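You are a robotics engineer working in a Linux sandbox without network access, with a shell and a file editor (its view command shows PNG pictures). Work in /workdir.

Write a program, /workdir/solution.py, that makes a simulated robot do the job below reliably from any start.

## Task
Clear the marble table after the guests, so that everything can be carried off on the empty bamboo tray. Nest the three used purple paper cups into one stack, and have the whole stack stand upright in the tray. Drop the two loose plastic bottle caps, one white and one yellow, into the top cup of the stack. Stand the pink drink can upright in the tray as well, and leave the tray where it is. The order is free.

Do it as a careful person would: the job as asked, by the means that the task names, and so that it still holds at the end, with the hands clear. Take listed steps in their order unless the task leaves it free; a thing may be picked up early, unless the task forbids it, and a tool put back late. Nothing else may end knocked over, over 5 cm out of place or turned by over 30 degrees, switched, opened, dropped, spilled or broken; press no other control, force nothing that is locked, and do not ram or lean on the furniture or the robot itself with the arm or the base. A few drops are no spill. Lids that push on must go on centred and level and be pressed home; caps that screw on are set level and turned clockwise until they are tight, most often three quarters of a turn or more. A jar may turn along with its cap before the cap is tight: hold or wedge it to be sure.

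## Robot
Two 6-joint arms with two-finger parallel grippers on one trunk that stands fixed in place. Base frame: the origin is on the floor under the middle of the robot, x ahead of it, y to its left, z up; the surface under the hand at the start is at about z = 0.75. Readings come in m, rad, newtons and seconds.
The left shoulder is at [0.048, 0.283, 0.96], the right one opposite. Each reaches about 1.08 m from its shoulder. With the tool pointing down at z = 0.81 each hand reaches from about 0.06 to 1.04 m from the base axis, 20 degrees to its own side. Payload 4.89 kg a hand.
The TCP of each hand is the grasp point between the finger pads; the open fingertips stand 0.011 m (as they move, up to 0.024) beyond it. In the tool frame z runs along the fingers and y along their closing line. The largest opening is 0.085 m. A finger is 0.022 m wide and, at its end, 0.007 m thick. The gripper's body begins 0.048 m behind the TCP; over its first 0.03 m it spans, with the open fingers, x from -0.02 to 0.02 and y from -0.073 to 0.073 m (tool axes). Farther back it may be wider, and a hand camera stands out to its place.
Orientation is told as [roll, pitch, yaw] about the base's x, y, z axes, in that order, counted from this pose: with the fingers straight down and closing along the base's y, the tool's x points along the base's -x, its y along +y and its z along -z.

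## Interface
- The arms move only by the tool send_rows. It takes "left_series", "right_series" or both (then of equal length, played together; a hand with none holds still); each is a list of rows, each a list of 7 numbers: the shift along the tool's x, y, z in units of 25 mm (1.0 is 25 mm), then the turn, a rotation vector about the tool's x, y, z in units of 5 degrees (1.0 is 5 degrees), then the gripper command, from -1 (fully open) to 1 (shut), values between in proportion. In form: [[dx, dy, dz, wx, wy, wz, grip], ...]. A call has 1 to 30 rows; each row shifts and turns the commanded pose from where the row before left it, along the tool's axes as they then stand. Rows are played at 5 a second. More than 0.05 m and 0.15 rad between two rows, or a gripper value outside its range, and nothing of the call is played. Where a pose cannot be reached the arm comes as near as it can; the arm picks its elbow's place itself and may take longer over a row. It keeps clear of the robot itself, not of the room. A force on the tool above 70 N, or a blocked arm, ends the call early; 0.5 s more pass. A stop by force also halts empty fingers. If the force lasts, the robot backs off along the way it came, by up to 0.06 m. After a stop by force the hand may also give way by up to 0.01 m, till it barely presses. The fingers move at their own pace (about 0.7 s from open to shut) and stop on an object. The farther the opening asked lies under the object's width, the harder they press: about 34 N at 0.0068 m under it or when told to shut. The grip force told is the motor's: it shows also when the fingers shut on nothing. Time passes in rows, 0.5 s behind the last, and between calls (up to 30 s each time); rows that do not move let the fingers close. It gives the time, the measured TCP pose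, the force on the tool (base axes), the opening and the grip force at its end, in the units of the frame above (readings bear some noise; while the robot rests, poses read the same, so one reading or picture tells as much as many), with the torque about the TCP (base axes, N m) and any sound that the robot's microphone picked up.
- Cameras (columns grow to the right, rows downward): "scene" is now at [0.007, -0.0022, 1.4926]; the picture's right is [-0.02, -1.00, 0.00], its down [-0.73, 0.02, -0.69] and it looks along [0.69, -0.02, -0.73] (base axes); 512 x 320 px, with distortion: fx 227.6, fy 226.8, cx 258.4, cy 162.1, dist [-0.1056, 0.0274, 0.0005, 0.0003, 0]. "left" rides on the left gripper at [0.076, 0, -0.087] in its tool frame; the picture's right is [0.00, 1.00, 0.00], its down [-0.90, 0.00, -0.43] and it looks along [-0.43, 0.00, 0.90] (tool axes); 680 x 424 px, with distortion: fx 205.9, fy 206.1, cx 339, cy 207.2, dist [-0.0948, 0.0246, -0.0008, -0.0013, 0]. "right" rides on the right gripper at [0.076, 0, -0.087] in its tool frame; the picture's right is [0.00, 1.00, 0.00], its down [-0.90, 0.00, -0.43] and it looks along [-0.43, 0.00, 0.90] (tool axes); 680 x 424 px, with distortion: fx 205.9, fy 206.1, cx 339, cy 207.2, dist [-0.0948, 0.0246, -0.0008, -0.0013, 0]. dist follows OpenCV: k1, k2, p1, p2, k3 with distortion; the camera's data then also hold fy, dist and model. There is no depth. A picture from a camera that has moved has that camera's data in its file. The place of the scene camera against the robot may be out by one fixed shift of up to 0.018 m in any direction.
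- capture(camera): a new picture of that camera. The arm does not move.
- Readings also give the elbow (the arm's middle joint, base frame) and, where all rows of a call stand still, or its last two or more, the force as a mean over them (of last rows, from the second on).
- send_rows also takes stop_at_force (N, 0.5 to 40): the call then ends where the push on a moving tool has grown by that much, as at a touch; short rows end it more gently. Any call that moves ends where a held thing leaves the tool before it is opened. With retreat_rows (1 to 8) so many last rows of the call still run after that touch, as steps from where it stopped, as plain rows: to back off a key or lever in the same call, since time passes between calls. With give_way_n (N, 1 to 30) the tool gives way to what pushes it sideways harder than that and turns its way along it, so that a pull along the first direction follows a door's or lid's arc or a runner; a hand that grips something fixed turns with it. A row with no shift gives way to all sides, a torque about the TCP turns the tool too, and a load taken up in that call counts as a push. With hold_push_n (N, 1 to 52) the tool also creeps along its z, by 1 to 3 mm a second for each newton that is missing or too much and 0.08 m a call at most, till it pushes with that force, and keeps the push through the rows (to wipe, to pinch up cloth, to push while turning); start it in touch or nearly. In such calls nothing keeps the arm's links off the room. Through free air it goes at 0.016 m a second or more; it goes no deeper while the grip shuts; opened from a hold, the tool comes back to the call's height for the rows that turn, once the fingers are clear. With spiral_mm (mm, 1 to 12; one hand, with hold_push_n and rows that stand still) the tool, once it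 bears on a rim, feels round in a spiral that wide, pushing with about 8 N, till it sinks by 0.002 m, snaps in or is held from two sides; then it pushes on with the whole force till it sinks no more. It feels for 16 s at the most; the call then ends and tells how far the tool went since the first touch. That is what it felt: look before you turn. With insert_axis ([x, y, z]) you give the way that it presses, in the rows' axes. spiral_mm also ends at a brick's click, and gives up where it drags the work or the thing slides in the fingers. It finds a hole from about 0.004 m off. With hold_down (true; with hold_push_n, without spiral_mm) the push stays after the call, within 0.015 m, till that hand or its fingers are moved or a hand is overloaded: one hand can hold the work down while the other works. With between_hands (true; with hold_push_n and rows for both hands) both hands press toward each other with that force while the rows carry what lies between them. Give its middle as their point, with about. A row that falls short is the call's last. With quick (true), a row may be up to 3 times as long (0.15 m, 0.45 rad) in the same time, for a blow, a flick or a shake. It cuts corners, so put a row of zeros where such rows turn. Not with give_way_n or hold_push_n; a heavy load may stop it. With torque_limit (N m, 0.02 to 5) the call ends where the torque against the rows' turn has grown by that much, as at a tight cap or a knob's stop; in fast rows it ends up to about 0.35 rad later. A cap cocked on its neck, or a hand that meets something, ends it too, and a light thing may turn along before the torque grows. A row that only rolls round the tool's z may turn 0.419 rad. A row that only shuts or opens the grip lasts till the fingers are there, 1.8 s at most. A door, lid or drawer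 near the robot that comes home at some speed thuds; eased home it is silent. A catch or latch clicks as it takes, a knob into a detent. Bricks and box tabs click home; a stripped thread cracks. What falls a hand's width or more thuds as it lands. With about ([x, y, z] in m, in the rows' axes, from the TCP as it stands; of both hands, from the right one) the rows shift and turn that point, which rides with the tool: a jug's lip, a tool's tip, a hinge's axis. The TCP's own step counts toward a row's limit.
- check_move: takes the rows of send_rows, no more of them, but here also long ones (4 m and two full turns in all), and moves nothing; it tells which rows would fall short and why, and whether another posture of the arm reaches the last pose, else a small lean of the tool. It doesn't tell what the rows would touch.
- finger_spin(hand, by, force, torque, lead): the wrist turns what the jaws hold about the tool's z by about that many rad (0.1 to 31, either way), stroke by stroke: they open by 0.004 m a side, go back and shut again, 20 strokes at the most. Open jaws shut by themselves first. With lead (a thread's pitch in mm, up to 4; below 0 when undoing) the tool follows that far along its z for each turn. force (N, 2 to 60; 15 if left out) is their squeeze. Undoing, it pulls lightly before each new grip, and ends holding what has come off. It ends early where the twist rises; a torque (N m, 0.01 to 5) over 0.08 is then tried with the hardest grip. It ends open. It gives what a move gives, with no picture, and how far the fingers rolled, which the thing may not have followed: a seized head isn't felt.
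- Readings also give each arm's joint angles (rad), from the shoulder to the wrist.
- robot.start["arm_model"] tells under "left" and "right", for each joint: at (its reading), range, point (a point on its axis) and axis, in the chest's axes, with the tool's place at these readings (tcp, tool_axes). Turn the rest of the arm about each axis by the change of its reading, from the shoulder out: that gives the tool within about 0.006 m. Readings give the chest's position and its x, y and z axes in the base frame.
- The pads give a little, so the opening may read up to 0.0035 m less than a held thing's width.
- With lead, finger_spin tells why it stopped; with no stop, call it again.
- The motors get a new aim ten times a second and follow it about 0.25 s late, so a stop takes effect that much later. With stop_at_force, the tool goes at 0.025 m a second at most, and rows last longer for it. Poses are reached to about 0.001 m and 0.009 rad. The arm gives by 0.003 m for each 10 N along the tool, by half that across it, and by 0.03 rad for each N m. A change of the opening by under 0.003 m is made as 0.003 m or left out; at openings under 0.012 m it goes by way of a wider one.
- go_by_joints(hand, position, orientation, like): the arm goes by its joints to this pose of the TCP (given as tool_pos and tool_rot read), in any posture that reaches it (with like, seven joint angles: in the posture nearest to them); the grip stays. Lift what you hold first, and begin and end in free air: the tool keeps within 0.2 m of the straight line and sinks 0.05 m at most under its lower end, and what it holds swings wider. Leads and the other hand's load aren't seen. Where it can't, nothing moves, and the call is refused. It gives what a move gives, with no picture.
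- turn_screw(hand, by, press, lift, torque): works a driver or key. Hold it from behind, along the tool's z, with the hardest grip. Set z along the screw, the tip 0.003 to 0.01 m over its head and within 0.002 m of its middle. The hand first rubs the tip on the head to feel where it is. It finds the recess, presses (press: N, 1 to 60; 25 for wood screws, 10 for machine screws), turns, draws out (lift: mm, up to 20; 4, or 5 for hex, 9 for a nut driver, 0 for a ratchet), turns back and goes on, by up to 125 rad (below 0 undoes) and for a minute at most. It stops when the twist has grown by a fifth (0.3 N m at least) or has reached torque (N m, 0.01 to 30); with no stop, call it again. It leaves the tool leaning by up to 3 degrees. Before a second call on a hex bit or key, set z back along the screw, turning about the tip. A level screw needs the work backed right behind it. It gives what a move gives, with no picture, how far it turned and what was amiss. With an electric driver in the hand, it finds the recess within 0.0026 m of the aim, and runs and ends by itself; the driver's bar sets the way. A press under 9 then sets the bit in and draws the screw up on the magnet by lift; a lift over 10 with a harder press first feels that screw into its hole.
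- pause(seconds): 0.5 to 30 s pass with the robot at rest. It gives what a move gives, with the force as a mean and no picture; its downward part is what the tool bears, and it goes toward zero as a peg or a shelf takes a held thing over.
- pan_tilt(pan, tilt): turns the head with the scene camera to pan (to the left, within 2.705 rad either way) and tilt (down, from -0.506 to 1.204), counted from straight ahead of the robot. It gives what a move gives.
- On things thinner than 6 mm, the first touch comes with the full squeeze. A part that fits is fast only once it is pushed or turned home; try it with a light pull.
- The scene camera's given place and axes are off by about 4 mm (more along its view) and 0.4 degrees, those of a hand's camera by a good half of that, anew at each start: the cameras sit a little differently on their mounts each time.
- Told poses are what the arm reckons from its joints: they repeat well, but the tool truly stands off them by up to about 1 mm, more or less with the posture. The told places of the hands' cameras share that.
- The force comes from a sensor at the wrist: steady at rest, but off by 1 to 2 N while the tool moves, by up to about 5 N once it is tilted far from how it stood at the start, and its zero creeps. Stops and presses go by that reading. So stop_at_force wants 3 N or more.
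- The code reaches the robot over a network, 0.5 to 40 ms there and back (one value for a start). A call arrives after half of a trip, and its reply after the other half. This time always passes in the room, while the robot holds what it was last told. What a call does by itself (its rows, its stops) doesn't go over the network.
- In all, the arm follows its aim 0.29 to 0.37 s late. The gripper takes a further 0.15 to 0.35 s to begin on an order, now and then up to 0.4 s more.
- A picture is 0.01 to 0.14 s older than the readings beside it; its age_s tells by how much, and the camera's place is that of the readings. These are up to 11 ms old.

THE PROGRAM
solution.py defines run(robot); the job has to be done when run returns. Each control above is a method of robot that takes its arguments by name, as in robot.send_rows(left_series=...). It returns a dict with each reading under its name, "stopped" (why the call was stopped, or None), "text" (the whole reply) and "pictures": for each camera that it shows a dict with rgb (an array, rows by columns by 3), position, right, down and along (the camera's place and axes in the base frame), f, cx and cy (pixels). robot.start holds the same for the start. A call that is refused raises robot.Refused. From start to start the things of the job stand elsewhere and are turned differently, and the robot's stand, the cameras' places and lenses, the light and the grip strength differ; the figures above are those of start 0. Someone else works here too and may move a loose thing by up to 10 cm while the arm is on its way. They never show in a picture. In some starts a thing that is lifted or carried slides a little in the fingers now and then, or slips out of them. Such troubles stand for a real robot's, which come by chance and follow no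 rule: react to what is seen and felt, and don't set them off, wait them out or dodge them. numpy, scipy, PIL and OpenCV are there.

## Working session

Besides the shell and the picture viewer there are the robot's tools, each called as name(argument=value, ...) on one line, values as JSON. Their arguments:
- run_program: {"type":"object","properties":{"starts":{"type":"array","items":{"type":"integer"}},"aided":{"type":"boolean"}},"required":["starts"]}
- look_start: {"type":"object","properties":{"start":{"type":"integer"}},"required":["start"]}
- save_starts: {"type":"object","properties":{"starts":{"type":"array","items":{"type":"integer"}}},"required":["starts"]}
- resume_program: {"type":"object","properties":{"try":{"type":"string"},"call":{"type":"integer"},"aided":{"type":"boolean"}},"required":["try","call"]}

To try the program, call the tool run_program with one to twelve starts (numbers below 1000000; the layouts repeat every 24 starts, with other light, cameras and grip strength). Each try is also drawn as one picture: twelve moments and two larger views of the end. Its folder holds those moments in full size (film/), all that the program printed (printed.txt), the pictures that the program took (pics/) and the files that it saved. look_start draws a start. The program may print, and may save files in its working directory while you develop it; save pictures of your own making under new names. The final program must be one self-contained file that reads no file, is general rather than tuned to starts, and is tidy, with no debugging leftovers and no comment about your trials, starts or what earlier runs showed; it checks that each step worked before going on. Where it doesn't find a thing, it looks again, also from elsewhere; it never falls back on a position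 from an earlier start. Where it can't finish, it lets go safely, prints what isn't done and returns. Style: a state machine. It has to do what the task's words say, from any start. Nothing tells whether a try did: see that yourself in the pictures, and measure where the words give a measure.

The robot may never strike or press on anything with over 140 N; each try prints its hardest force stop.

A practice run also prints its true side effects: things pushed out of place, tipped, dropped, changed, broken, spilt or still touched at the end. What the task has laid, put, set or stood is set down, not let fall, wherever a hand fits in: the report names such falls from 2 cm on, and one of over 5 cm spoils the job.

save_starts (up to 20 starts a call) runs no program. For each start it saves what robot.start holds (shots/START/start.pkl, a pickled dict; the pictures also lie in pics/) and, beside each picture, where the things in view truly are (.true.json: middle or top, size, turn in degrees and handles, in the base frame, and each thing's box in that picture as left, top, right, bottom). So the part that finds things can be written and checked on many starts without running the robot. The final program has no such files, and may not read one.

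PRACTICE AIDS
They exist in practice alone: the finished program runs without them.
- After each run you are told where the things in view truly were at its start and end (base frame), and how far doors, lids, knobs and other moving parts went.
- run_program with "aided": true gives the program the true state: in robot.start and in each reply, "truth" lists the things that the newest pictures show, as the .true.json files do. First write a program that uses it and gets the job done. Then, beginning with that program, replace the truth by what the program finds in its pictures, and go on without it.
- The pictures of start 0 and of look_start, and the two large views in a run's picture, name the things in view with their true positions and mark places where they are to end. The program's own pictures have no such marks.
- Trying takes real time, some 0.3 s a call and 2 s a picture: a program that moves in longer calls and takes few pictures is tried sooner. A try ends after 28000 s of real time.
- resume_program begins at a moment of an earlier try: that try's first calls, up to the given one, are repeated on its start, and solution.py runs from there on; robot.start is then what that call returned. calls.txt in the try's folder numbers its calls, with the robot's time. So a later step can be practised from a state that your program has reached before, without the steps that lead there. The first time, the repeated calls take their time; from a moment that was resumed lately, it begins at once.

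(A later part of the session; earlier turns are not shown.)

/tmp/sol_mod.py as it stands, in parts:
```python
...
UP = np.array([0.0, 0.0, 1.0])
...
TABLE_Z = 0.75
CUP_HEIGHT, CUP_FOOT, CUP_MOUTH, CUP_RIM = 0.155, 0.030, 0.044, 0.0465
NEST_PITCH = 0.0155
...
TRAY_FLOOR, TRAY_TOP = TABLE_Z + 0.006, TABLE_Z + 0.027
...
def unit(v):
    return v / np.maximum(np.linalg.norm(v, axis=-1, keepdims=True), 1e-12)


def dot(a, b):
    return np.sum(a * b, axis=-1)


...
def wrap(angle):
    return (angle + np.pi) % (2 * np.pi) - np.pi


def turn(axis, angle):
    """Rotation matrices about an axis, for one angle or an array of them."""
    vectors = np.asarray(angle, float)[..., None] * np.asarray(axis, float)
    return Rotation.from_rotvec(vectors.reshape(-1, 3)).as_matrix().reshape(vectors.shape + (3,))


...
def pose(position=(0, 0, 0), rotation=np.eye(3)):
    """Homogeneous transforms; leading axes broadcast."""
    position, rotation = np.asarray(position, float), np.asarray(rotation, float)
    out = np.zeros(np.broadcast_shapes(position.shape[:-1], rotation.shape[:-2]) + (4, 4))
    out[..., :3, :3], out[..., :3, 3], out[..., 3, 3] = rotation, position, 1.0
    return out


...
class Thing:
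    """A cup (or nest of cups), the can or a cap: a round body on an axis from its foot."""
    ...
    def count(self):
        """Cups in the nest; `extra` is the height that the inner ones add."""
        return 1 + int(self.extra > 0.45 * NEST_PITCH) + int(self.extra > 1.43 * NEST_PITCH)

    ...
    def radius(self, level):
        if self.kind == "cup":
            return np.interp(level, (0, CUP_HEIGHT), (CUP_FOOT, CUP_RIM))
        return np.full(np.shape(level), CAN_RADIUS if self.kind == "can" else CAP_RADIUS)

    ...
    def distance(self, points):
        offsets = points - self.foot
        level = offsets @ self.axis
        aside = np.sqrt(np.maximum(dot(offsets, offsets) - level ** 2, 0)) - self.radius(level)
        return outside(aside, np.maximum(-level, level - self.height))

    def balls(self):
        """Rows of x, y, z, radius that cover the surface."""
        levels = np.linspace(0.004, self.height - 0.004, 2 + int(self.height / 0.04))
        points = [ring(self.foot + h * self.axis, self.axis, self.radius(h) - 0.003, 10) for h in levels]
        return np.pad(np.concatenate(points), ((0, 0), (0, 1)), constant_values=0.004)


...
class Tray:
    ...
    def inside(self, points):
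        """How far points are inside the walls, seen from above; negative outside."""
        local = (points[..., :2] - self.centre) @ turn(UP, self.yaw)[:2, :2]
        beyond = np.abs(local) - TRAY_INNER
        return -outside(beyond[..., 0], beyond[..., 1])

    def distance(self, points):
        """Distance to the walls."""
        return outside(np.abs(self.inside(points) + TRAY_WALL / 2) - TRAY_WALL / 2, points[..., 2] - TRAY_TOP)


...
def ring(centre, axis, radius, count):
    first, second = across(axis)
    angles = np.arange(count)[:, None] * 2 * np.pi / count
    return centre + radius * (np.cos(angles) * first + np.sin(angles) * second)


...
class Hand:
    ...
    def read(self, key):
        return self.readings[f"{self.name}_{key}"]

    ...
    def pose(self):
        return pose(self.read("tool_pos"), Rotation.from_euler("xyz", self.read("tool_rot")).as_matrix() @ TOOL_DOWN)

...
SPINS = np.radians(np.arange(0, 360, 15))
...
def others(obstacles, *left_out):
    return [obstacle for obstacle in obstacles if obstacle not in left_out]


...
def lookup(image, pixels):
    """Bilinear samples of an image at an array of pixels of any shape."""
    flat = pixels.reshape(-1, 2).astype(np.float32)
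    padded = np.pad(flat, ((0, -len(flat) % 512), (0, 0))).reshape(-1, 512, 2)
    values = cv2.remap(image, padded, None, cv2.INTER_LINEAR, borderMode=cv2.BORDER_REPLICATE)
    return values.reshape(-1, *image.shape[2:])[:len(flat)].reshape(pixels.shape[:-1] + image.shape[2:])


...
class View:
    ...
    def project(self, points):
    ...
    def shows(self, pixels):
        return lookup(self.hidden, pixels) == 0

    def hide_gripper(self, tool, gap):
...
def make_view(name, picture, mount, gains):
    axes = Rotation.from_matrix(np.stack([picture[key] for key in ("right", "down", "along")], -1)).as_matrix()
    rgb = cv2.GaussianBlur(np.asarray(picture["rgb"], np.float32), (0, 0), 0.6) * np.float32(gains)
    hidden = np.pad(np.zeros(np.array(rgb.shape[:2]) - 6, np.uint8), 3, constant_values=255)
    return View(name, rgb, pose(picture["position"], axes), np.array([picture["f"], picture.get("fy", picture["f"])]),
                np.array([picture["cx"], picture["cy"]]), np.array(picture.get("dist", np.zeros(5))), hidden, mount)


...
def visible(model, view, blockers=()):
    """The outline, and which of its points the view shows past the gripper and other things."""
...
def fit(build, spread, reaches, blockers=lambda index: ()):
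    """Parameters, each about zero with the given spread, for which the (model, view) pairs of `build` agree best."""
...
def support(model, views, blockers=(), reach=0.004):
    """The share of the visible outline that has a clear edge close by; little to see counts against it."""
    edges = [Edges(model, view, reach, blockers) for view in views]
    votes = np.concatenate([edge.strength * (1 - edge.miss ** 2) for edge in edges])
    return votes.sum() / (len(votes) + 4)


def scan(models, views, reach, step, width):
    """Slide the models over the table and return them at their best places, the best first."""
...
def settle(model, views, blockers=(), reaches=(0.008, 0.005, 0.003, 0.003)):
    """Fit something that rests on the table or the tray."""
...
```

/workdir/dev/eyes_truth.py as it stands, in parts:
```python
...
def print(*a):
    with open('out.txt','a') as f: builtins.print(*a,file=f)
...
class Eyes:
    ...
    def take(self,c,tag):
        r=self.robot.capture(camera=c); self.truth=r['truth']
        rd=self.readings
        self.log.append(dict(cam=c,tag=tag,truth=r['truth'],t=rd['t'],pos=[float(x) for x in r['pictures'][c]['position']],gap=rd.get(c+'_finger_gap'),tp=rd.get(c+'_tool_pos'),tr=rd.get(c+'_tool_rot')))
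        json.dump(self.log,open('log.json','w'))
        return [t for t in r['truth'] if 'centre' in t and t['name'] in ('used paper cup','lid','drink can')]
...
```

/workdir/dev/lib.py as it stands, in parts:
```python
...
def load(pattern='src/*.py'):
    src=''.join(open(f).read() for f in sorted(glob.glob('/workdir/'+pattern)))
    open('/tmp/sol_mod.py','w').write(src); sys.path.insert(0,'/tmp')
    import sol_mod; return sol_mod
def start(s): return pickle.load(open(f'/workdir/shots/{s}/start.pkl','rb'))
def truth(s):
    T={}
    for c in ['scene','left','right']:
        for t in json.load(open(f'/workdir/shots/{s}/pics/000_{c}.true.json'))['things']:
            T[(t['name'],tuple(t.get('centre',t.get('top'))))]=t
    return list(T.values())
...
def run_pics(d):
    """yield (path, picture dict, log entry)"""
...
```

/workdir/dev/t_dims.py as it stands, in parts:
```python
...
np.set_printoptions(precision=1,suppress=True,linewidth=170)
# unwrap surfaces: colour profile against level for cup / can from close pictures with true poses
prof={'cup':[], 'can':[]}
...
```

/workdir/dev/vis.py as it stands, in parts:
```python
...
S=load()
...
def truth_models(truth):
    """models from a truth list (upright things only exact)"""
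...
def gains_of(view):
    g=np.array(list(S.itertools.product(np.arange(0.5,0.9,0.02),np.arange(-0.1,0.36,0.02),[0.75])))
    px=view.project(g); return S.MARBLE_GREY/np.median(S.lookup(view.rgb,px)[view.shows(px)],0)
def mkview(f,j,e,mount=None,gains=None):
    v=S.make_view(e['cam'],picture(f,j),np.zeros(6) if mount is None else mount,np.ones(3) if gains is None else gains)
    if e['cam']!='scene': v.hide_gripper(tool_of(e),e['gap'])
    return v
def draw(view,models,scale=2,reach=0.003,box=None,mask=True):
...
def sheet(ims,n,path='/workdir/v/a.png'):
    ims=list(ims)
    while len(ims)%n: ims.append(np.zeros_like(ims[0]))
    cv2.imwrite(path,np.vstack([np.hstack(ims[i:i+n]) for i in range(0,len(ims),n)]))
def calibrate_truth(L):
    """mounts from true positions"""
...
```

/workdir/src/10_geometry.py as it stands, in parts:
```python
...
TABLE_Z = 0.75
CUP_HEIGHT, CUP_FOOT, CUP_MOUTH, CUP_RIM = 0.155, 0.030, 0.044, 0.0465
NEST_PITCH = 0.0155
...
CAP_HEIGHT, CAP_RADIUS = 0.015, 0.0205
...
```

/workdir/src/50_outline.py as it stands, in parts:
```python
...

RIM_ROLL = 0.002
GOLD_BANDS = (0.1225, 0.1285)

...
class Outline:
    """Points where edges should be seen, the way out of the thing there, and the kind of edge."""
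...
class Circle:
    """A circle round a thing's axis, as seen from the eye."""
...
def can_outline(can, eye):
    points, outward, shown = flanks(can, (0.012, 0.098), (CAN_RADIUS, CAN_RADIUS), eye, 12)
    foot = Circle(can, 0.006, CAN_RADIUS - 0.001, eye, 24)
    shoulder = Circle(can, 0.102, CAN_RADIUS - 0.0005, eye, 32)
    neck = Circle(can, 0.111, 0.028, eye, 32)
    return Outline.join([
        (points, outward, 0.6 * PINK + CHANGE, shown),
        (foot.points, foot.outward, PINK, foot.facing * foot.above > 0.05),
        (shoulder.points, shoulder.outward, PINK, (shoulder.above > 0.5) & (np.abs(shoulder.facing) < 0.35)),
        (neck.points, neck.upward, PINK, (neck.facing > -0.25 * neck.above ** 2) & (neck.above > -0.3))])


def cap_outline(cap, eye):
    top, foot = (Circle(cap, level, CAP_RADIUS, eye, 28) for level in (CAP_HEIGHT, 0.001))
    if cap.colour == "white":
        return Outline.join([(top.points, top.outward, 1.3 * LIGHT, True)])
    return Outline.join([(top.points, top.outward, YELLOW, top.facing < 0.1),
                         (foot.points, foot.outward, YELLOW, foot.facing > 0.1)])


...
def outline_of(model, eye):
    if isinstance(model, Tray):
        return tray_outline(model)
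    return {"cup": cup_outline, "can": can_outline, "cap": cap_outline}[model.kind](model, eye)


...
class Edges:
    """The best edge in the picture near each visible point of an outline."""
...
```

View /workdir/v/a.png

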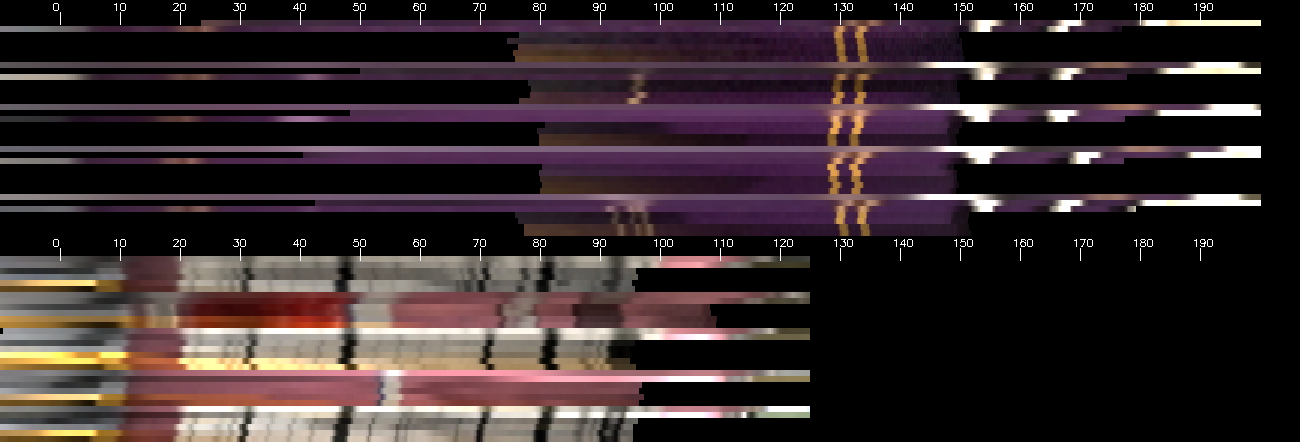

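```bash
cd /workdir && sed -i 's/GOLD_BANDS = (0.1225, 0.1285)/GOLD_BANDS = (0.1286, 0.1339)/; s/foot = Circle(can, 0.006, CAN_RADIUS - 0.001, eye, 24)/foot = Circle(can, 0.011, CAN_RADIUS, eye, 24)/' src/50_outline.py && cd dev && cat > t_bias.py <<'E'
from vis import *
import collections
np.set_printoptions(precision=1,suppress=True,linewidth=170)
oj=S.Outline.join; last={}
def join(parts):
    last['ids']=np.concatenate([np.full(len(p[0]),i) for i,p in enumerate(parts)]); return oj(parts)
S.Outline.join=staticmethod(join)
R=collections.defaultdict(list)
for r in ('007_start3','007_start2','007_start4','007_start11','007_start19','007_start5','007_start10'):
    L=list(run_pics('/workdir/runs/'+r)); mounts,gains=calibrate_truth(L)
    for x in L:
        c=x[2]['cam']
        if c=='scene' or x[2]['tag'].startswith(('held','target','into','setback')): continue
        v=mkview(*x,mounts[c],gains[c]); ms=truth_models(x[2]['truth'])
        for m in ms:
            if getattr(m,'tilt',0)>1: continue
            if getattr(m,'kind','')=='cap' and m.foot[2]>0.752: continue
            bl=[o for o in ms if o is not m and isinstance(o,S.Thing)]
            E=S.Edges(m,v,0.004,bl); ids=last['ids'][E.shown]; pts=S.outline_of(m,v.eye).points[E.shown]
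            d=np.linalg.norm(pts-v.eye,axis=1)
            for i,s,mi,re,dd in zip(ids,E.strength,E.miss,E.reach,d):
                R[getattr(m,'kind','tray')+getattr(m,'colour',''),i,'near' if dd<0.25 else 'far'].append((s,mi*re*dd/v.focal[0]*1000))
for k in sorted(R):
    a=np.array(R[k]); g=a[:,0]>0.4
    print(k,len(a),'strength %.2f'%a[:,0].mean(),'miss mm',np.percentile(a[g,1],[15,50,85]) if g.any() else '')
E
python t_bias.py
```

```text
('can', np.int64(0), 'far') 3501 strength 0.97 miss mm [-1.2  0.   1. ]
('can', np.int64(0), 'near') 390 strength 0.92 miss mm [-1.2 -0.4  0.4]
('can', np.int64(1), 'far') 1522 strength 0.63 miss mm [-1.4  0.2  1.9]
('can', np.int64(1), 'near') 165 strength 0.66 miss mm [-1.4 -0.6  0.2]
('can', np.int64(2), 'far') 1657 strength 0.88 miss mm [-0.2  0.7  1.6]
('can', np.int64(2), 'near') 61 strength 0.95 miss mm [-1.   0.2  1.6]
('can', np.int64(3), 'far') 2397 strength 0.93 miss mm [-0.5  0.4  1.7]
('can', np.int64(3), 'near') 272 strength 0.91 miss mm [-0.8  0.   1. ]
('capwhite', np.int64(0), 'far') 2444 strength 1.00 miss mm [-1.7 -0.8  0.4]
('capwhite', np.int64(0), 'near') 392 strength 1.00 miss mm [-1.6 -1.  -0.4]
('capyellow', np.int64(0), 'far') 1777 strength 1.00 miss mm [-1.9 -1.2 -0.5]
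('capyellow', np.int64(0), 'near') 268 strength 1.00 miss mm [-1.6 -1.2 -0.6]
('capyellow', np.int64(1), 'far') 1059 strength 0.99 miss mm [-1.8 -0.9  0.3]
('capyellow', np.int64(1), 'near') 121 strength 0.97 miss mm [-1.4 -0.4  0.2]
('cup', np.int64(0), 'far') 9143 strength 0.99 miss mm [-0.4  0.2  0.8]
('cup', np.int64(0), 'near') 1554 strength 1.00 miss mm [-1.  -0.4  0.2]
('cup', np.int64(1), 'near') 17 strength 0.89 miss mm [-2.  -1.2 -0.4]
('cup', np.int64(2), 'far') 1410 strength 0.90 miss mm [-0.2  0.8  1.8]
('cup', np.int64(2), 'near') 229 strength 1.00 miss mm [-2.2 -1.4 -0.6]
('cup', np.int64(3), 'far') 5185 strength 0.79 miss mm [-1.4 -0.6  0.3]
('cup', np.int64(3), 'near') 407 strength 0.74 miss mm [-1.6 -0.8  0. ]
('cup', np.int64(4), 'far') 2168 strength 0.75 miss mm [-1.4 -0.4  0.5]
('cup', np.int64(4), 'near') 62 strength 0.74 miss mm [-1.6 -1.   0. ]
('cup', np.int64(5), 'near') 100 strength 0.97 miss mm [-0.6 -0.2  0.4]
('cup', np.int64(6), 'near') 100 strength 0.96 miss mm [0.4 0.8 1.4]
('tray', np.int64(0), 'far') 2082 strength 0.94 miss mm [-1.5  0.   1.4]
('tray', np.int64(0), 'near') 1 strength 1.00 miss mm [-0.4 -0.4 -0.4]
('tray', np.int64(1), 'far') 2366 strength 0.98 miss mm [-0.3  1.1  2. ]
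('tray', np.int64(2), 'far') 2351 strength 0.97 miss mm [-1.   0.7  2.1]
('tray', np.int64(3), 'far') 2196 strength 0.96 miss mm [-1.5  0.   1.5]
```

```bash
cd /workdir && python - <<'E'
s=open('src/50_outline.py').read()
s=s.replace("RIM_ROLL = 0.002","RIM_ROLL = 0.0015")
s=s.replace("Circle(cap, level, CAP_RADIUS, eye, 28)","Circle(cap, level, CAP_RADIUS - 0.001, eye, 28)")
s=s.replace("GOLD_BANDS = (0.1286, 0.1339)","GOLD_BANDS = (0.1288, 0.1345)")
open('src/50_outline.py','w').write(s)
s=open('src/10_geometry.py').read()
s=s.replace("0.155, 0.030, 0.044, 0.0465","0.155, 0.0295, 0.044, 0.0465")
open('src/10_geometry.py','w').write(s)
E
cat mont.py; cd runs/007_start3/pics; python /workdir/mont.py /workdir/v/a.png 2 017_left.png 018_right.png 005_left.png 007_left.png 020_scene.png 157_left.png
```

```text
import sys,cv2,numpy as np
out=sys.argv[1]; n=int(sys.argv[2]); fs=sys.argv[3:]
ims=[]
for f in fs:
    im=cv2.imread(f); im=cv2.resize(im,(680,424)) if im.shape[:2]!=(424,680) else im
    cv2.putText(im,'/'.join(f.split('/')[-3:]).replace('pics/',''),(4,14),0,0.45,(0,255,255),1); ims.append(im)
while len(ims)%n: ims.append(np.zeros_like(ims[0]))
M=np.vstack([np.hstack(ims[i:i+n]) for i in range(0,len(ims),n)])
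if M.shape[1]>1400: M=cv2.resize(M,None,fx=1400/M.shape[1],fy=1400/M.shape[1],interpolation=cv2.INTER_AREA)
cv2.imwrite(out,M)
```

View /workdir/v/a.png

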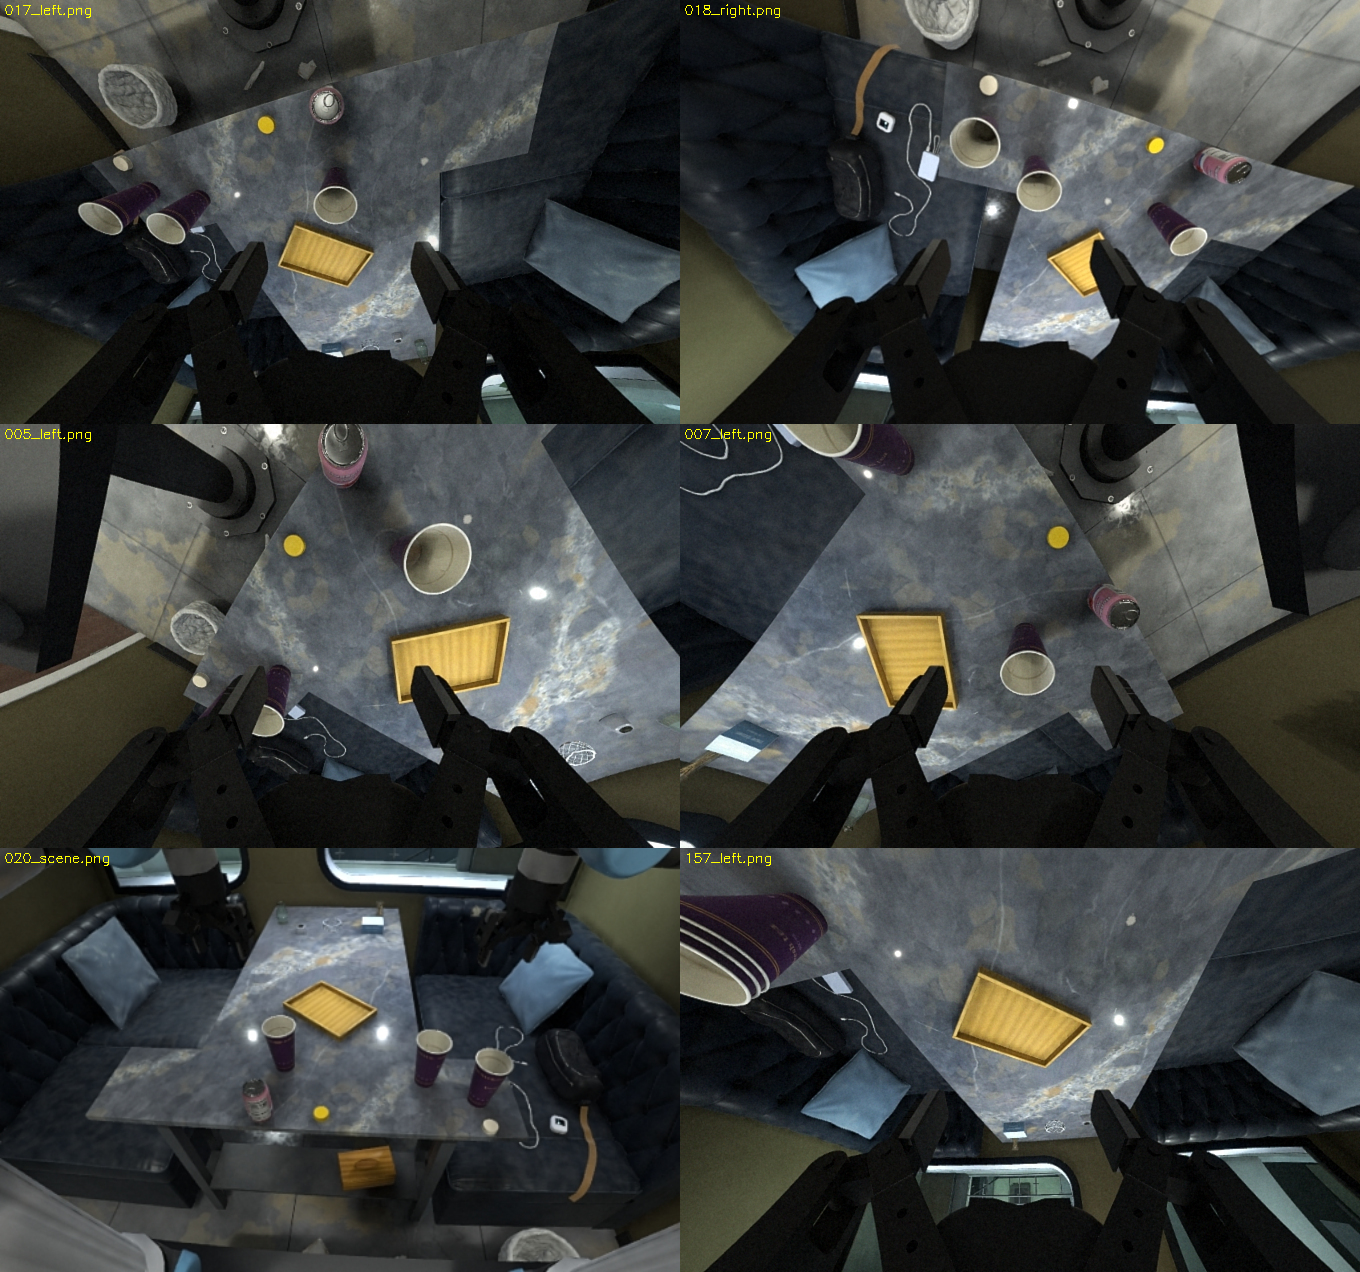

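```bash
cd /workdir/dev && cat > t_into.py <<'E'
from vis import *
ims=[]
for r in ('006_start1','007_start3','007_start2','007_start4','007_start11','007_start19','007_start5','007_start10'):
    L=list(run_pics('/workdir/runs/'+r))
    try: mounts,gains=calibrate_truth(L)
    except Exception as e: print(r,e); continue
    for x in L:
        if x[2]['tag']!='into': continue
        c=x[2]['cam']; v=mkview(*x,mounts[c],gains[c]); ms=truth_models(x[2]['truth'])
        cup=max([m for m in ms if getattr(m,'kind','')=='cup'],key=lambda m:m.count)
        g=np.stack(np.meshgrid(np.linspace(-.045,.045,200),np.linspace(-.045,.045,200),[cup.extra+0.015]),-1)[:,:,0]+cup.foot
        im=S.lookup(v.rgb,v.project(g)); im=np.clip(im*2.0,0,255).astype(np.uint8)[:,:,::-1].copy()
        cv2.putText(im,r[4:]+' %.0f'%(1000*np.linalg.norm((v.eye-cup.top)[:2])),(3,12),0,0.4,(0,255,255)); ims.append(im)
        print(r,[(np.round(np.array(t['centre'])-cup.foot-cup.extra*S.UP,3).tolist(),t['tilt']) for t in x[2]['truth'] if t['name']=='lid' and np.linalg.norm(t['centre'][:2]-cup.foot[:2])<0.05])
sheet(ims,6)
E
python t_into.py
```

```text
006_start1 [([-0.001, 0.001, 0.016], 0)]
006_start1 [([-0.001, 0.0, 0.031], 0)]
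007_start3 [([-0.001, 0.0, 0.016], 0)]
007_start3 [([0.0, -0.001, 0.031], 0)]
007_start2 [([0.0, 0.0, 0.016], 0)]
007_start2 [([0.0, -0.001, 0.031], 0)]
007_start4 [([-0.001, -0.001, 0.016], 0)]
007_start4 [([-0.001, -0.004, 0.016], 0), ([-0.001, -0.007, 0.031], 0)]
007_start11 [([-0.001, 0.001, 0.016], 0)]
007_start11 [([0.0, 0.0, 0.031], 0)]
007_start19 [([0.0, 0.001, 0.016], 0)]
007_start19 [([0.0, 0.001, 0.016], 0), ([0.0, -0.001, 0.031], 0)]
007_start5 [([0.0, 0.0, 0.016], 0)]
007_start5 [([-0.001, 0.0, 0.031], 0)]
007_start10 [([-0.001, 0.0, 0.016], 0)]
007_start10 [([0.0, 0.001, 0.031], 0)]
```

View /workdir/v/a.png

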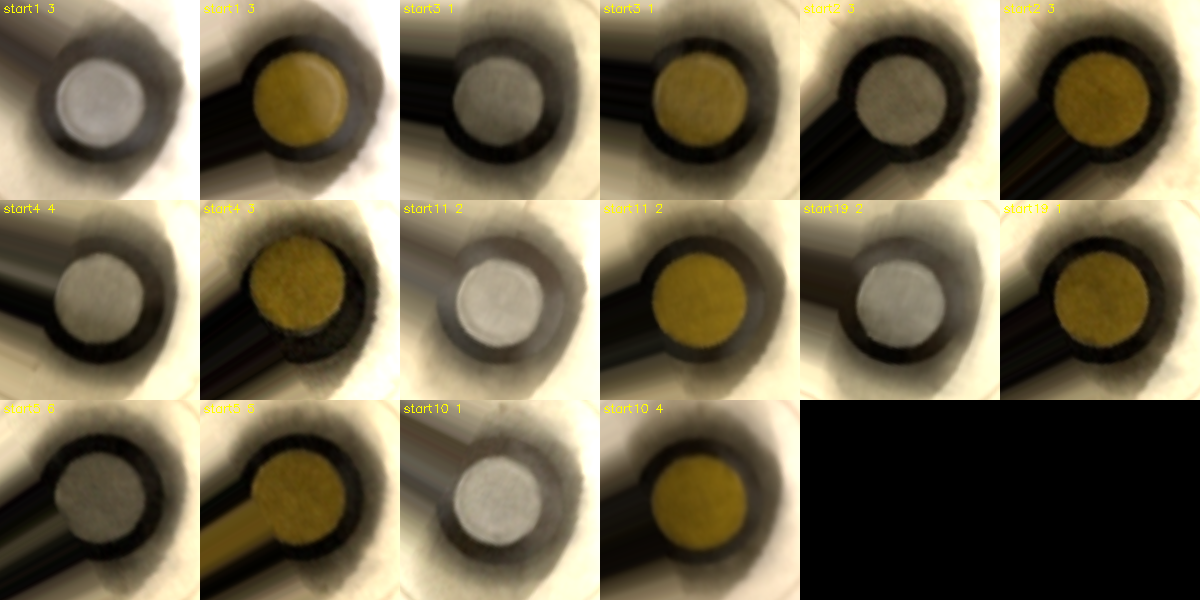

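```bash
cd /workdir && cat > src/55_finding.py <<'E'


# --------------------------------------------------------------------------- finding things

TABLE_GRID = np.moveaxis(np.mgrid[0.25:1.35:0.01, -0.65:0.8:0.01, TABLE_Z:1][..., 0], 0, -1)
CAP_COLOURS = ("white", "yellow")
SURE = 0.45


@dataclass
class Tint:
    """A colour as log red/green and log blue/green, the heights at which it shows, and over what width."""
    centre: tuple
    tolerance: float
    brightness: float
    levels: tuple
    width: float

    def match(self, rgb):
        logs = np.log(rgb + 3)
        off = logs[..., [0, 2]] - logs[..., 1:2] - self.centre
        return np.exp(-dot(off, off) / (2 * self.tolerance ** 2)) * np.clip(2 * rgb.max(-1) / self.brightness - 1, 0, 1)


TINTS = {"cup": Tint((0.38, 0.40), 0.16, 25, (0.03, 0.07), 0.015),
         "can": Tint((0.40, 0.08), 0.11, 70, (0.02, 0.06, 0.10), 0.02),
         "white": Tint((0.03, -0.11), 0.10, 170, (0.013,), 0.007),
         "yellow": Tint((0.16, -1.5), 0.4, 90, (0.013,), 0.007),
         "tray": Tint((0.2, -0.68), 0.18, 90, (0.015,), 0.05)}


@dataclass
class World:
    things: list
    tray: Tray

    def all(self, kind):
        return [thing for thing in self.things if thing.kind == kind]

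    @property
    def obstacles(self):
        return [*self.things, self.tray]


def likely_places(views, tint, count):
    """The places on the table that most views show in a tint."""
    votes = np.zeros(TABLE_GRID.shape[:2])
    for view, level in itertools.product(views, tint.levels):
        pixels = view.project(TABLE_GRID + level * UP)
        votes += tint.match(lookup(view.rgb, pixels)) * view.shows(pixels) / len(tint.levels)
    votes = cv2.GaussianBlur(votes, (0, 0), tint.width / 0.01)
    peaks = (votes == cv2.dilate(votes, np.ones((7, 7)))) & (votes > 0.1)
    return TABLE_GRID[peaks][np.argsort(-votes[peaks])[:count]]


def resting(thing, tray):
    """The thing at the height of what it rests on."""
    floor = TRAY_FLOOR if tray.inside(thing.middle) > 0 else TABLE_Z
    height = 0 if thing.upright else thing.radius(0) * np.hypot(*thing.axis[:2])
    return replace(thing, foot=np.r_[thing.foot[:2], floor + height])


def postures(kind, place, lying):
    """The ways in which something of a kind may stand or lie at a place."""
    if kind in CAP_COLOURS:
        return [Thing("cap", place, colour=kind)]
    things = [Thing(kind, place, extra=extra) for extra in NEST_PITCH * np.arange(3 if kind == "cup" else 1)]
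    if not lying:
        return things
    axis = unit(np.array([1, 0, (things[0].radius(CUP_HEIGHT) - things[0].radius(0)) / CUP_HEIGHT]))
    return [replace(thing, foot=place - 0.055 * heading, axis=heading)
            for thing in things for heading in turn(UP, SPINS) @ axis]


def overlap(a, b):
    """Whether two things would take up the same room."""
    return min(a.distance(b.balls()[:, :3]).min(), b.distance(a.balls()[:, :3]).min(), a.distance(b.middle)) < -0.004


def find_tray(views, slack):
    trays = []
    for place in likely_places(views, TINTS["tray"], 2):
        turned = [Tray(place[:2], yaw) for yaw in np.radians(np.arange(0, 180, 7.5))]
        trays += [settle(tray, views, reaches=(0.015, 0.008, 0.004, 0.004)) for tray in scan(turned, views, 0.06, 0.01, 0.008)[:2]]
    return max(trays, key=lambda tray: support(tray, views, (), slack), default=None)


def find_things(views, tray, wanted, known, slack):
    """As many of the wanted kinds as the views clearly show. `known` is where things were seen last."""
    found, missing = [], list(wanted)
    for lying in (False, True):
        guesses = []
        for kind in set(missing) - set(CAP_COLOURS if lying else ()):
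            places = list(likely_places(views, TINTS[kind], 10 if kind == "white" else 3 + missing.count(kind)))
            places += [thing.middle for thing in known if kind == (thing.colour or thing.kind)
                       and all(np.linalg.norm((thing.middle - place)[:2]) > 0.02 for place in places)]
            for place in places:
                if any(thing.distance(place + 0.03 * UP) < 0 for thing in found):
                    continue
                models = [resting(model, tray) for model in postures(kind, place, lying)]
                reach = 0.015 if kind in CAP_COLOURS else 0.045 if lying else 0.03
                for model in scan(models, views, reach, 0.005 + 0.0025 * lying, 0.003 + 0.002 * lying)[:2 + lying]:
                    guesses.append(settle(resting(model, tray), views, found))
        while guesses:
            best = max(guesses, key=lambda guess: support(guess, views, found, slack))
            kind = best.colour or best.kind
            if support(best, views, found, slack) < SURE:
                break
            found.append(best)
            for _ in range(min(best.count, missing.count(kind))):
                missing.remove(kind)
            guesses = [guess for guess in guesses if (guess.colour or guess.kind) in missing and not overlap(guess, best)]
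    return [settle(thing, views, others(found, thing), (0.004, 0.003)) for thing in found], missing
E
cat > dev/t_find.py <<'E'
from vis import *
import time
from multiprocessing import Pool
np.set_printoptions(precision=1,suppress=True,linewidth=170)
def compare(found,tray,ms):
    out=[]; worst=0
    for m in ms:
        if isinstance(m,S.Tray):
            e=np.linalg.norm(m.centre-tray.centre)*1000; out.append('tray %.0f %.1fd'%(e,np.degrees(S.wrap(2*(m.yaw-tray.yaw))/2))); worst=max(worst,e); continue
        if m.kind=='cap' and m.foot[2]>0.757: continue
        c=[f for f in found if f.kind==m.kind]
        b=min(c,key=lambda f:np.linalg.norm(f.middle-m.middle),default=None)
        if b is None: out.append(m.kind+' MISSING'); worst=99; continue
        e=np.linalg.norm((b.middle-m.middle)[:2])*1000; worst=max(worst,e,99*(b.count!=m.count))
        out.append('%s%s %.1f(%.2f)'%(m.kind,'x%d:%.0f'%(b.count,1000*(b.extra-m.extra)) if m.count>1 or b.count>1 else '',e,b.sup))
    return ('BAD ' if worst>8 else '')+' '.join(out)
def one(r):
    L=list(run_pics('/workdir/runs/'+r)); mounts,gains=calibrate_truth(L); txt=[]
    sv=[x for x in L if x[2]['tag']=='survey']
    for i in range(0,len(sv)-2,3):
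        xs=sv[i:i+3]; views=[mkview(*x,mounts[x[2]['cam']],gains[x[2]['cam']]) for x in xs]
        ms=truth_models({(t['name'],tuple(t.get('centre',t.get('top')))):t for x in xs for t in x[2]['truth']}.values())
        t0=time.process_time()
        tray=S.find_tray(views,0.004)
        found,missing=S.find_things(views,tray,['cup']*3+['can','white','yellow'],[],0.004)
        for f in found: f.sup=S.support(f,views,S.others(found,f))
        txt.append('%s %d %.1fs %s %s n=%d'%(r[4:],i//3,time.process_time()-t0,compare(found,tray,ms),missing,len(found)))
    return '\n'.join(txt)
if __name__=='__main__':
    with Pool(8) as p:
        for t in p.map(one,sys.argv[1:]): print(t)
E
nproc; cd dev; OMP_NUM_THREADS=1 python t_find.py 007_start3 007_start2 007_start7 007_start4
```

```text
2
start3 0 1.4s cup 0.3(0.85) cup 0.5(0.91) cup 0.2(0.90) tray 2 -0.8d cap 1.3(0.94) cap 0.3(0.93) can 0.7(0.82) [] n=6
start3 1 1.2s cup 0.3(0.85) cupx2:0 0.8(0.88) tray 2 -0.8d cap 0.9(0.95) cap 0.3(0.93) can 0.4(0.83) [] n=5
start3 2 1.0s cupx3:1 0.8(0.87) tray 1 -0.8d cap 1.1(0.95) cap 0.3(0.93) can 0.3(0.84) [] n=4
start3 3 1.0s cupx3:1 0.5(0.88) tray 2 -0.8d cap 0.3(0.93) can 0.5(0.84) [] n=4
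start3 4 1.0s cupx3:1 0.8(0.88) tray 2 -0.9d can 0.3(0.84) [] n=4
start3 5 0.9s cupx3:0 0.8(0.88) tray 2 -0.8d can 0.4(0.81) [] n=4
start3 6 0.9s cupx3:2 4.4(0.72) tray 3 -0.5d can 0.4(0.80) [] n=4
start2 0 1.4s BAD cup 0.2(0.85) cup 0.2(0.88) cup 0.2(0.92) tray 2 -0.3d cap 439.9(0.92) cap 0.6(0.92) can 0.1(0.81) [] n=6
start2 1 1.2s BAD cupx2:-0 0.4(0.82) cup 0.3(0.88) tray 3 -0.4d cap 440.0(0.90) cap 0.5(0.90) can 0.4(0.80) [] n=5
start2 2 0.9s cupx3:0 0.7(0.83) tray 3 -0.3d cap 0.5(0.94) cap 0.5(0.91) can 0.4(0.81) [] n=4
start2 3 1.0s cupx3:-0 0.6(0.83) tray 3 -0.3d cap 0.3(0.91) can 0.5(0.81) [] n=4
start2 4 1.0s cupx3:-0 0.7(0.83) tray 3 -0.4d can 0.5(0.80) [] n=4
start2 5 0.9s cupx3:-0 0.7(0.83) tray 3 -0.4d can 0.5(0.86) [] n=4
start2 6 0.8s cupx3:1 3.0(0.79) can 0.7(0.83) ['yellow'] n=3
start7 0 1.5s cup 0.5(0.76) cup 0.1(0.89) cup 0.2(0.84) tray 2 -1.1d cap 0.6(0.95) cap 0.9(0.94) can 0.7(0.80) [] n=6
start7 1 2.5s BAD cup 248.9(0.84) cup 1.2(0.84) cup 0.1(0.88) tray 2 -1.1d cap 0.7(0.94) cap 0.8(0.94) can 0.6(0.80) ['cup'] n=5
start4 0 1.5s cup 0.4(0.89) cup 0.2(0.91) cup 0.1(0.88) tray 1 -0.5d cap 0.6(0.95) cap 0.7(0.94) can 0.8(0.83) [] n=6
start4 1 1.2s cup 0.7(0.89) cupx2:0 0.1(0.86) tray 2 -1.1d cap 0.6(0.95) cap 1.1(0.94) can 1.0(0.83) [] n=5
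start4 2 1.0s cupx3:0 0.9(0.85) tray 1 -0.7d cap 0.8(0.94) cap 0.4(0.94) can 1.0(0.82) [] n=4
start4 3 1.0s cupx3:1 0.3(0.86) tray 1 -0.5d cap 0.8(0.94) can 0.8(0.83) [] n=4
start4 4 1.0s cupx3:0 0.9(0.85) tray 1 -0.7d can 0.8(0.82) ['yellow'] n=3
start4 5 0.9s cupx3:0 0.1(0.85) tray 2 -0.5d can 0.3(0.81) [] n=4
start4 6 0.9s cupx3:-1 2.3(0.81) tray 3 -1.0d can 0.8(0.77) [] n=4
```

```bash
cd /workdir/dev && cat > t_f2.py <<'E'
from vis import *
np.set_printoptions(precision=3,suppress=True,linewidth=170)
ims=[]
for r,k in [(a.split(':')[0],int(a.split(':')[1])) for a in sys.argv[1:]]:
    L=list(run_pics('/workdir/runs/'+r)); mounts,gains=calibrate_truth(L)
    xs=[x for x in L if x[2]['tag']=='survey'][3*k:3*k+3]; views=[mkview(*x,mounts[x[2]['cam']],gains[x[2]['cam']]) for x in xs]
    ms=truth_models({(t['name'],tuple(t.get('centre',t.get('top')))):t for x in xs for t in x[2]['truth']}.values())
    tray=S.find_tray(views,0.004)
    found,missing=S.find_things(views,tray,['cup']*3+['can','white','yellow'],[],0.004)
    print(r,k,[(m.kind,m.middle,m.tilt) for m in ms if isinstance(m,S.Thing)])
    for f in found: print('   ',f.kind,f.colour,f.middle,f.axis[2].round(2),[round(float(S.support(f,[v],S.others(found,f))),2) for v in views])
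    ims+=[cv2.resize(draw(v,found+[tray],1),(450,280),interpolation=cv2.INTER_AREA) for v in views]
sheet(ims,3)
E
python t_f2.py 007_start2:0 007_start3:4 007_start7:1
```

```text
007_start2 0 [('cup', array([ 0.401, -0.039,  0.828]), 0), ('cup', array([ 0.549, -0.352,  0.828]), 0), ('cup', array([ 0.52 , -0.204,  0.828]), 0), ('cap', array([ 0.39 , -0.351,  0.757]), 0), ('cap', array([0.41 , 0.089, 0.757]), 0), ('can', array([0.36 , 0.331, 0.807]), 0)]
    cup  [ 0.52  -0.204  0.828] 1.0 [0.91, 0.92, 0.84]
    cup  [ 0.549 -0.352  0.828] 1.0 [0.88, 0.77, 0.86]
    cup  [ 0.401 -0.039  0.828] 1.0 [0.82, 0.84, 0.8]
    cap yellow [0.41  0.088 0.757] 1.0 [0.86, 0.69, 0.85]
    can  [0.36  0.331 0.807] 1.0 [0.79, 0.72, 0.81]
    cap white [1.21  0.285 0.757] 1.0 [0.7, 0.0, 0.76]
007_start3 4 [('cup', array([ 0.656, -0.196,  0.841]), 0), ('cap', array([ 0.656, -0.197,  0.808]), 0), ('can', array([0.508, 0.248, 0.807]), 0)]
    cup  [ 0.656 -0.195  0.841] 1.0 [0.91, 0.77, 0.85]
    can  [0.508 0.248 0.807] 1.0 [0.88, 0.84, 0.71]
    cap white [1.317 0.314 0.757] 1.0 [0.63, 0.0, 0.69]
    cap yellow [0.996 0.246 0.757] 1.0 [0.52, 0.0, 0.54]
007_start7 1 [('cup', array([ 0.957, -0.144,  0.037]), 84), ('cup', array([ 0.707, -0.14 ,  0.789]), 84), ('cup', array([ 0.67 , -0.33 ,  0.828]), 0), ('cap', array([ 0.54 , -0.338,  0.757]), 0), ('cap', array([0.56 , 0.102, 0.757]), 0), ('can', array([0.611, 0.205, 0.807]), 0)]
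    cap white [ 0.539 -0.338  0.757] 1.0 [0.86, 0.86, 0.87]
    cap yellow [0.56  0.101 0.757] 1.0 [0.86, 0.86, 0.87]
    cup  [ 0.67  -0.33   0.828] 1.0 [0.88, 0.82, 0.85]
    can  [0.611 0.204 0.807] 1.0 [0.75, 0.8, 0.76]
    cup  [ 0.708 -0.14   0.788] 0.11 [0.71, 0.89, 0.81]
```

View /workdir/v/a.png

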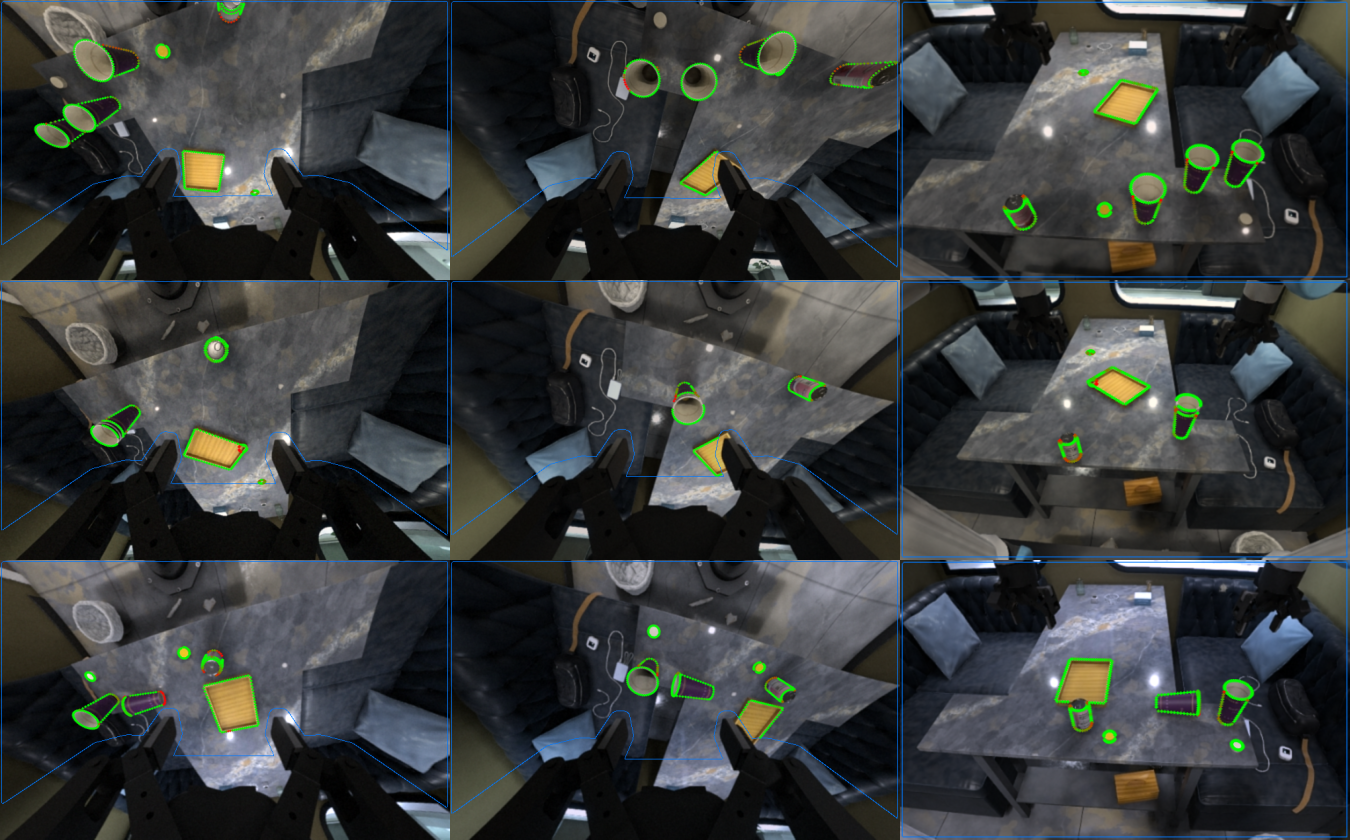

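```bash
cd /workdir/dev && cat > data.py <<'E'
from vis import *
def shot_set(s):
    st=start(s); ms=truth_models(truth(s)); views=[]
    for c in ('left','right','scene'):
        def mk(mount,gains):
            v=S.make_view(c,st['pictures'][c],mount,gains)
            if c!='scene': v.hide_gripper(S.pose(st[c+'_tool_pos'],S.Rotation.from_euler('xyz',st[c+'_tool_rot']).as_matrix()@S.TOOL_DOWN),st[c+'_finger_gap'])
            return v
        g=gains_of(mk(np.zeros(6),np.ones(3))); v=mk(np.zeros(6),g)
        mm=[m for m in ms if isinstance(m,S.Thing)]
        sp=[0.003]*3+[0.005]*3 if c!='scene' else [0.012]*3+[0.008]*3
        mo=S.fit(lambda x:list(S.itertools.product(mm,[replace(v,mount=x)])),sp,(0.02 if c=='scene' else 0.008,0.008,0.005,0.003,0.003))
        views.append(replace(v,mount=mo))
    return 'shot%d'%s,views,ms
def run_sets(r):
    L=list(run_pics('/workdir/runs/'+r)); mounts,gains=calibrate_truth(L)
    sv=[x for x in L if x[2]['tag']=='survey']
    for i in range(0,len(sv)-2,3):
        xs=sv[i:i+3]; views=[mkview(*x,mounts[x[2]['cam']],gains[x[2]['cam']]) for x in xs]
        ms=truth_models({(t['name'],tuple(t.get('centre',t.get('top')))):t for x in xs for t in x[2]['truth']}.values())
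        yield '%s:%d'%(r[4:],i//3),views,ms
def all_sets():
    f='/tmp/sets.pkl'
    if not os.path.exists(f):
        out=[shot_set(s) for s in range(40)]
        for r in sorted(glob.glob('/workdir/runs/007*')): out+=list(run_sets(os.path.basename(r)))
        pickle.dump([(n,[replace(v,rgb=v.rgb.astype(np.float16)) for v in vs],ms) for n,vs,ms in out],open(f,'wb'))
    return [(n,[replace(v,rgb=v.rgb.astype(np.float32)) for v in vs],ms) for n,vs,ms in pickle.load(open(f,'rb'))]
E
cat > t_caps.py <<'E'
from data import *
np.set_printoptions(precision=2,suppress=True,linewidth=170)
D={'white':[],'yellow':[]}; ims=[]
for n,views,ms in all_sets():
    for m in ms:
        if getattr(m,'kind','')!='cap' or m.foot[2]>0.757 or (':' in n and not n.endswith(':0')): continue
        for v in views:
            o,sh=S.visible(m,v,[b for b in ms if b is not m and isinstance(b,S.Thing)])
            if sh.sum()<0.9*o.shown.sum(): continue
            inner=S.lookup(v.rgb,v.project(np.concatenate([S.ring(m.top,S.UP,r,8) for r in (0.005,0.012)])))
            outer=S.lookup(v.rgb,v.project(S.ring(m.top-0.004*S.UP,S.UP,0.030,16)))
            c=np.median(inner,0); b=inner.mean(1)
            D[m.colour].append((np.log((c[0]+3)/(c[1]+3)),np.log((c[2]+3)/(c[1]+3)),c.max(),b.std()/b.mean(),np.median(b)/np.median(outer.mean(1)),np.median(b)/np.percentile(outer.mean(1),85)))
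            if m.colour=='white':
                g=np.stack(np.meshgrid(np.linspace(-.05,.05,60),np.linspace(-.05,.05,60),[0]),-1)[:,:,0]+m.top
                ims.append(np.clip(S.lookup(v.rgb,v.project(g)),0,255).astype(np.uint8)[:,:,::-1])
for k,a in D.items():
    print(k,len(a),'u v max cv contrast contrast85'); print(np.percentile(np.array(a),[0,2,10,50,90,98,100],axis=0))
sheet(ims,20)
E
python t_caps.py
```

```text
white 144 u v max cv contrast contrast85
[[ -0.02  -0.18 131.81   0.     2.19   1.3 ]
 [  0.01  -0.18 139.28   0.     2.35   1.92]
 [  0.04  -0.16 164.22   0.01   2.52   2.1 ]
 [  0.06  -0.13 217.07   0.01   2.66   2.39]
 [  0.08  -0.05 243.27   0.04   2.95   2.57]
 [  0.1   -0.01 252.79   0.06   3.31   2.7 ]
 [  0.1    0.01 256.88   0.06   3.69   2.74]]
yellow 140 u v max cv contrast contrast85
[[  0.08  -1.93 143.27   0.01   1.56   1.44]
 [  0.11  -1.86 158.92   0.01   1.68   1.46]
 [  0.17  -1.78 180.93   0.01   1.72   1.52]
 [  0.2   -1.61 211.26   0.01   1.83   1.66]
 [  0.22  -1.42 233.64   0.02   2.     1.77]
 [  0.23  -1.36 243.99   0.03   2.09   1.83]
 [  0.23  -1.31 252.43   0.04   2.2    1.97]]
```

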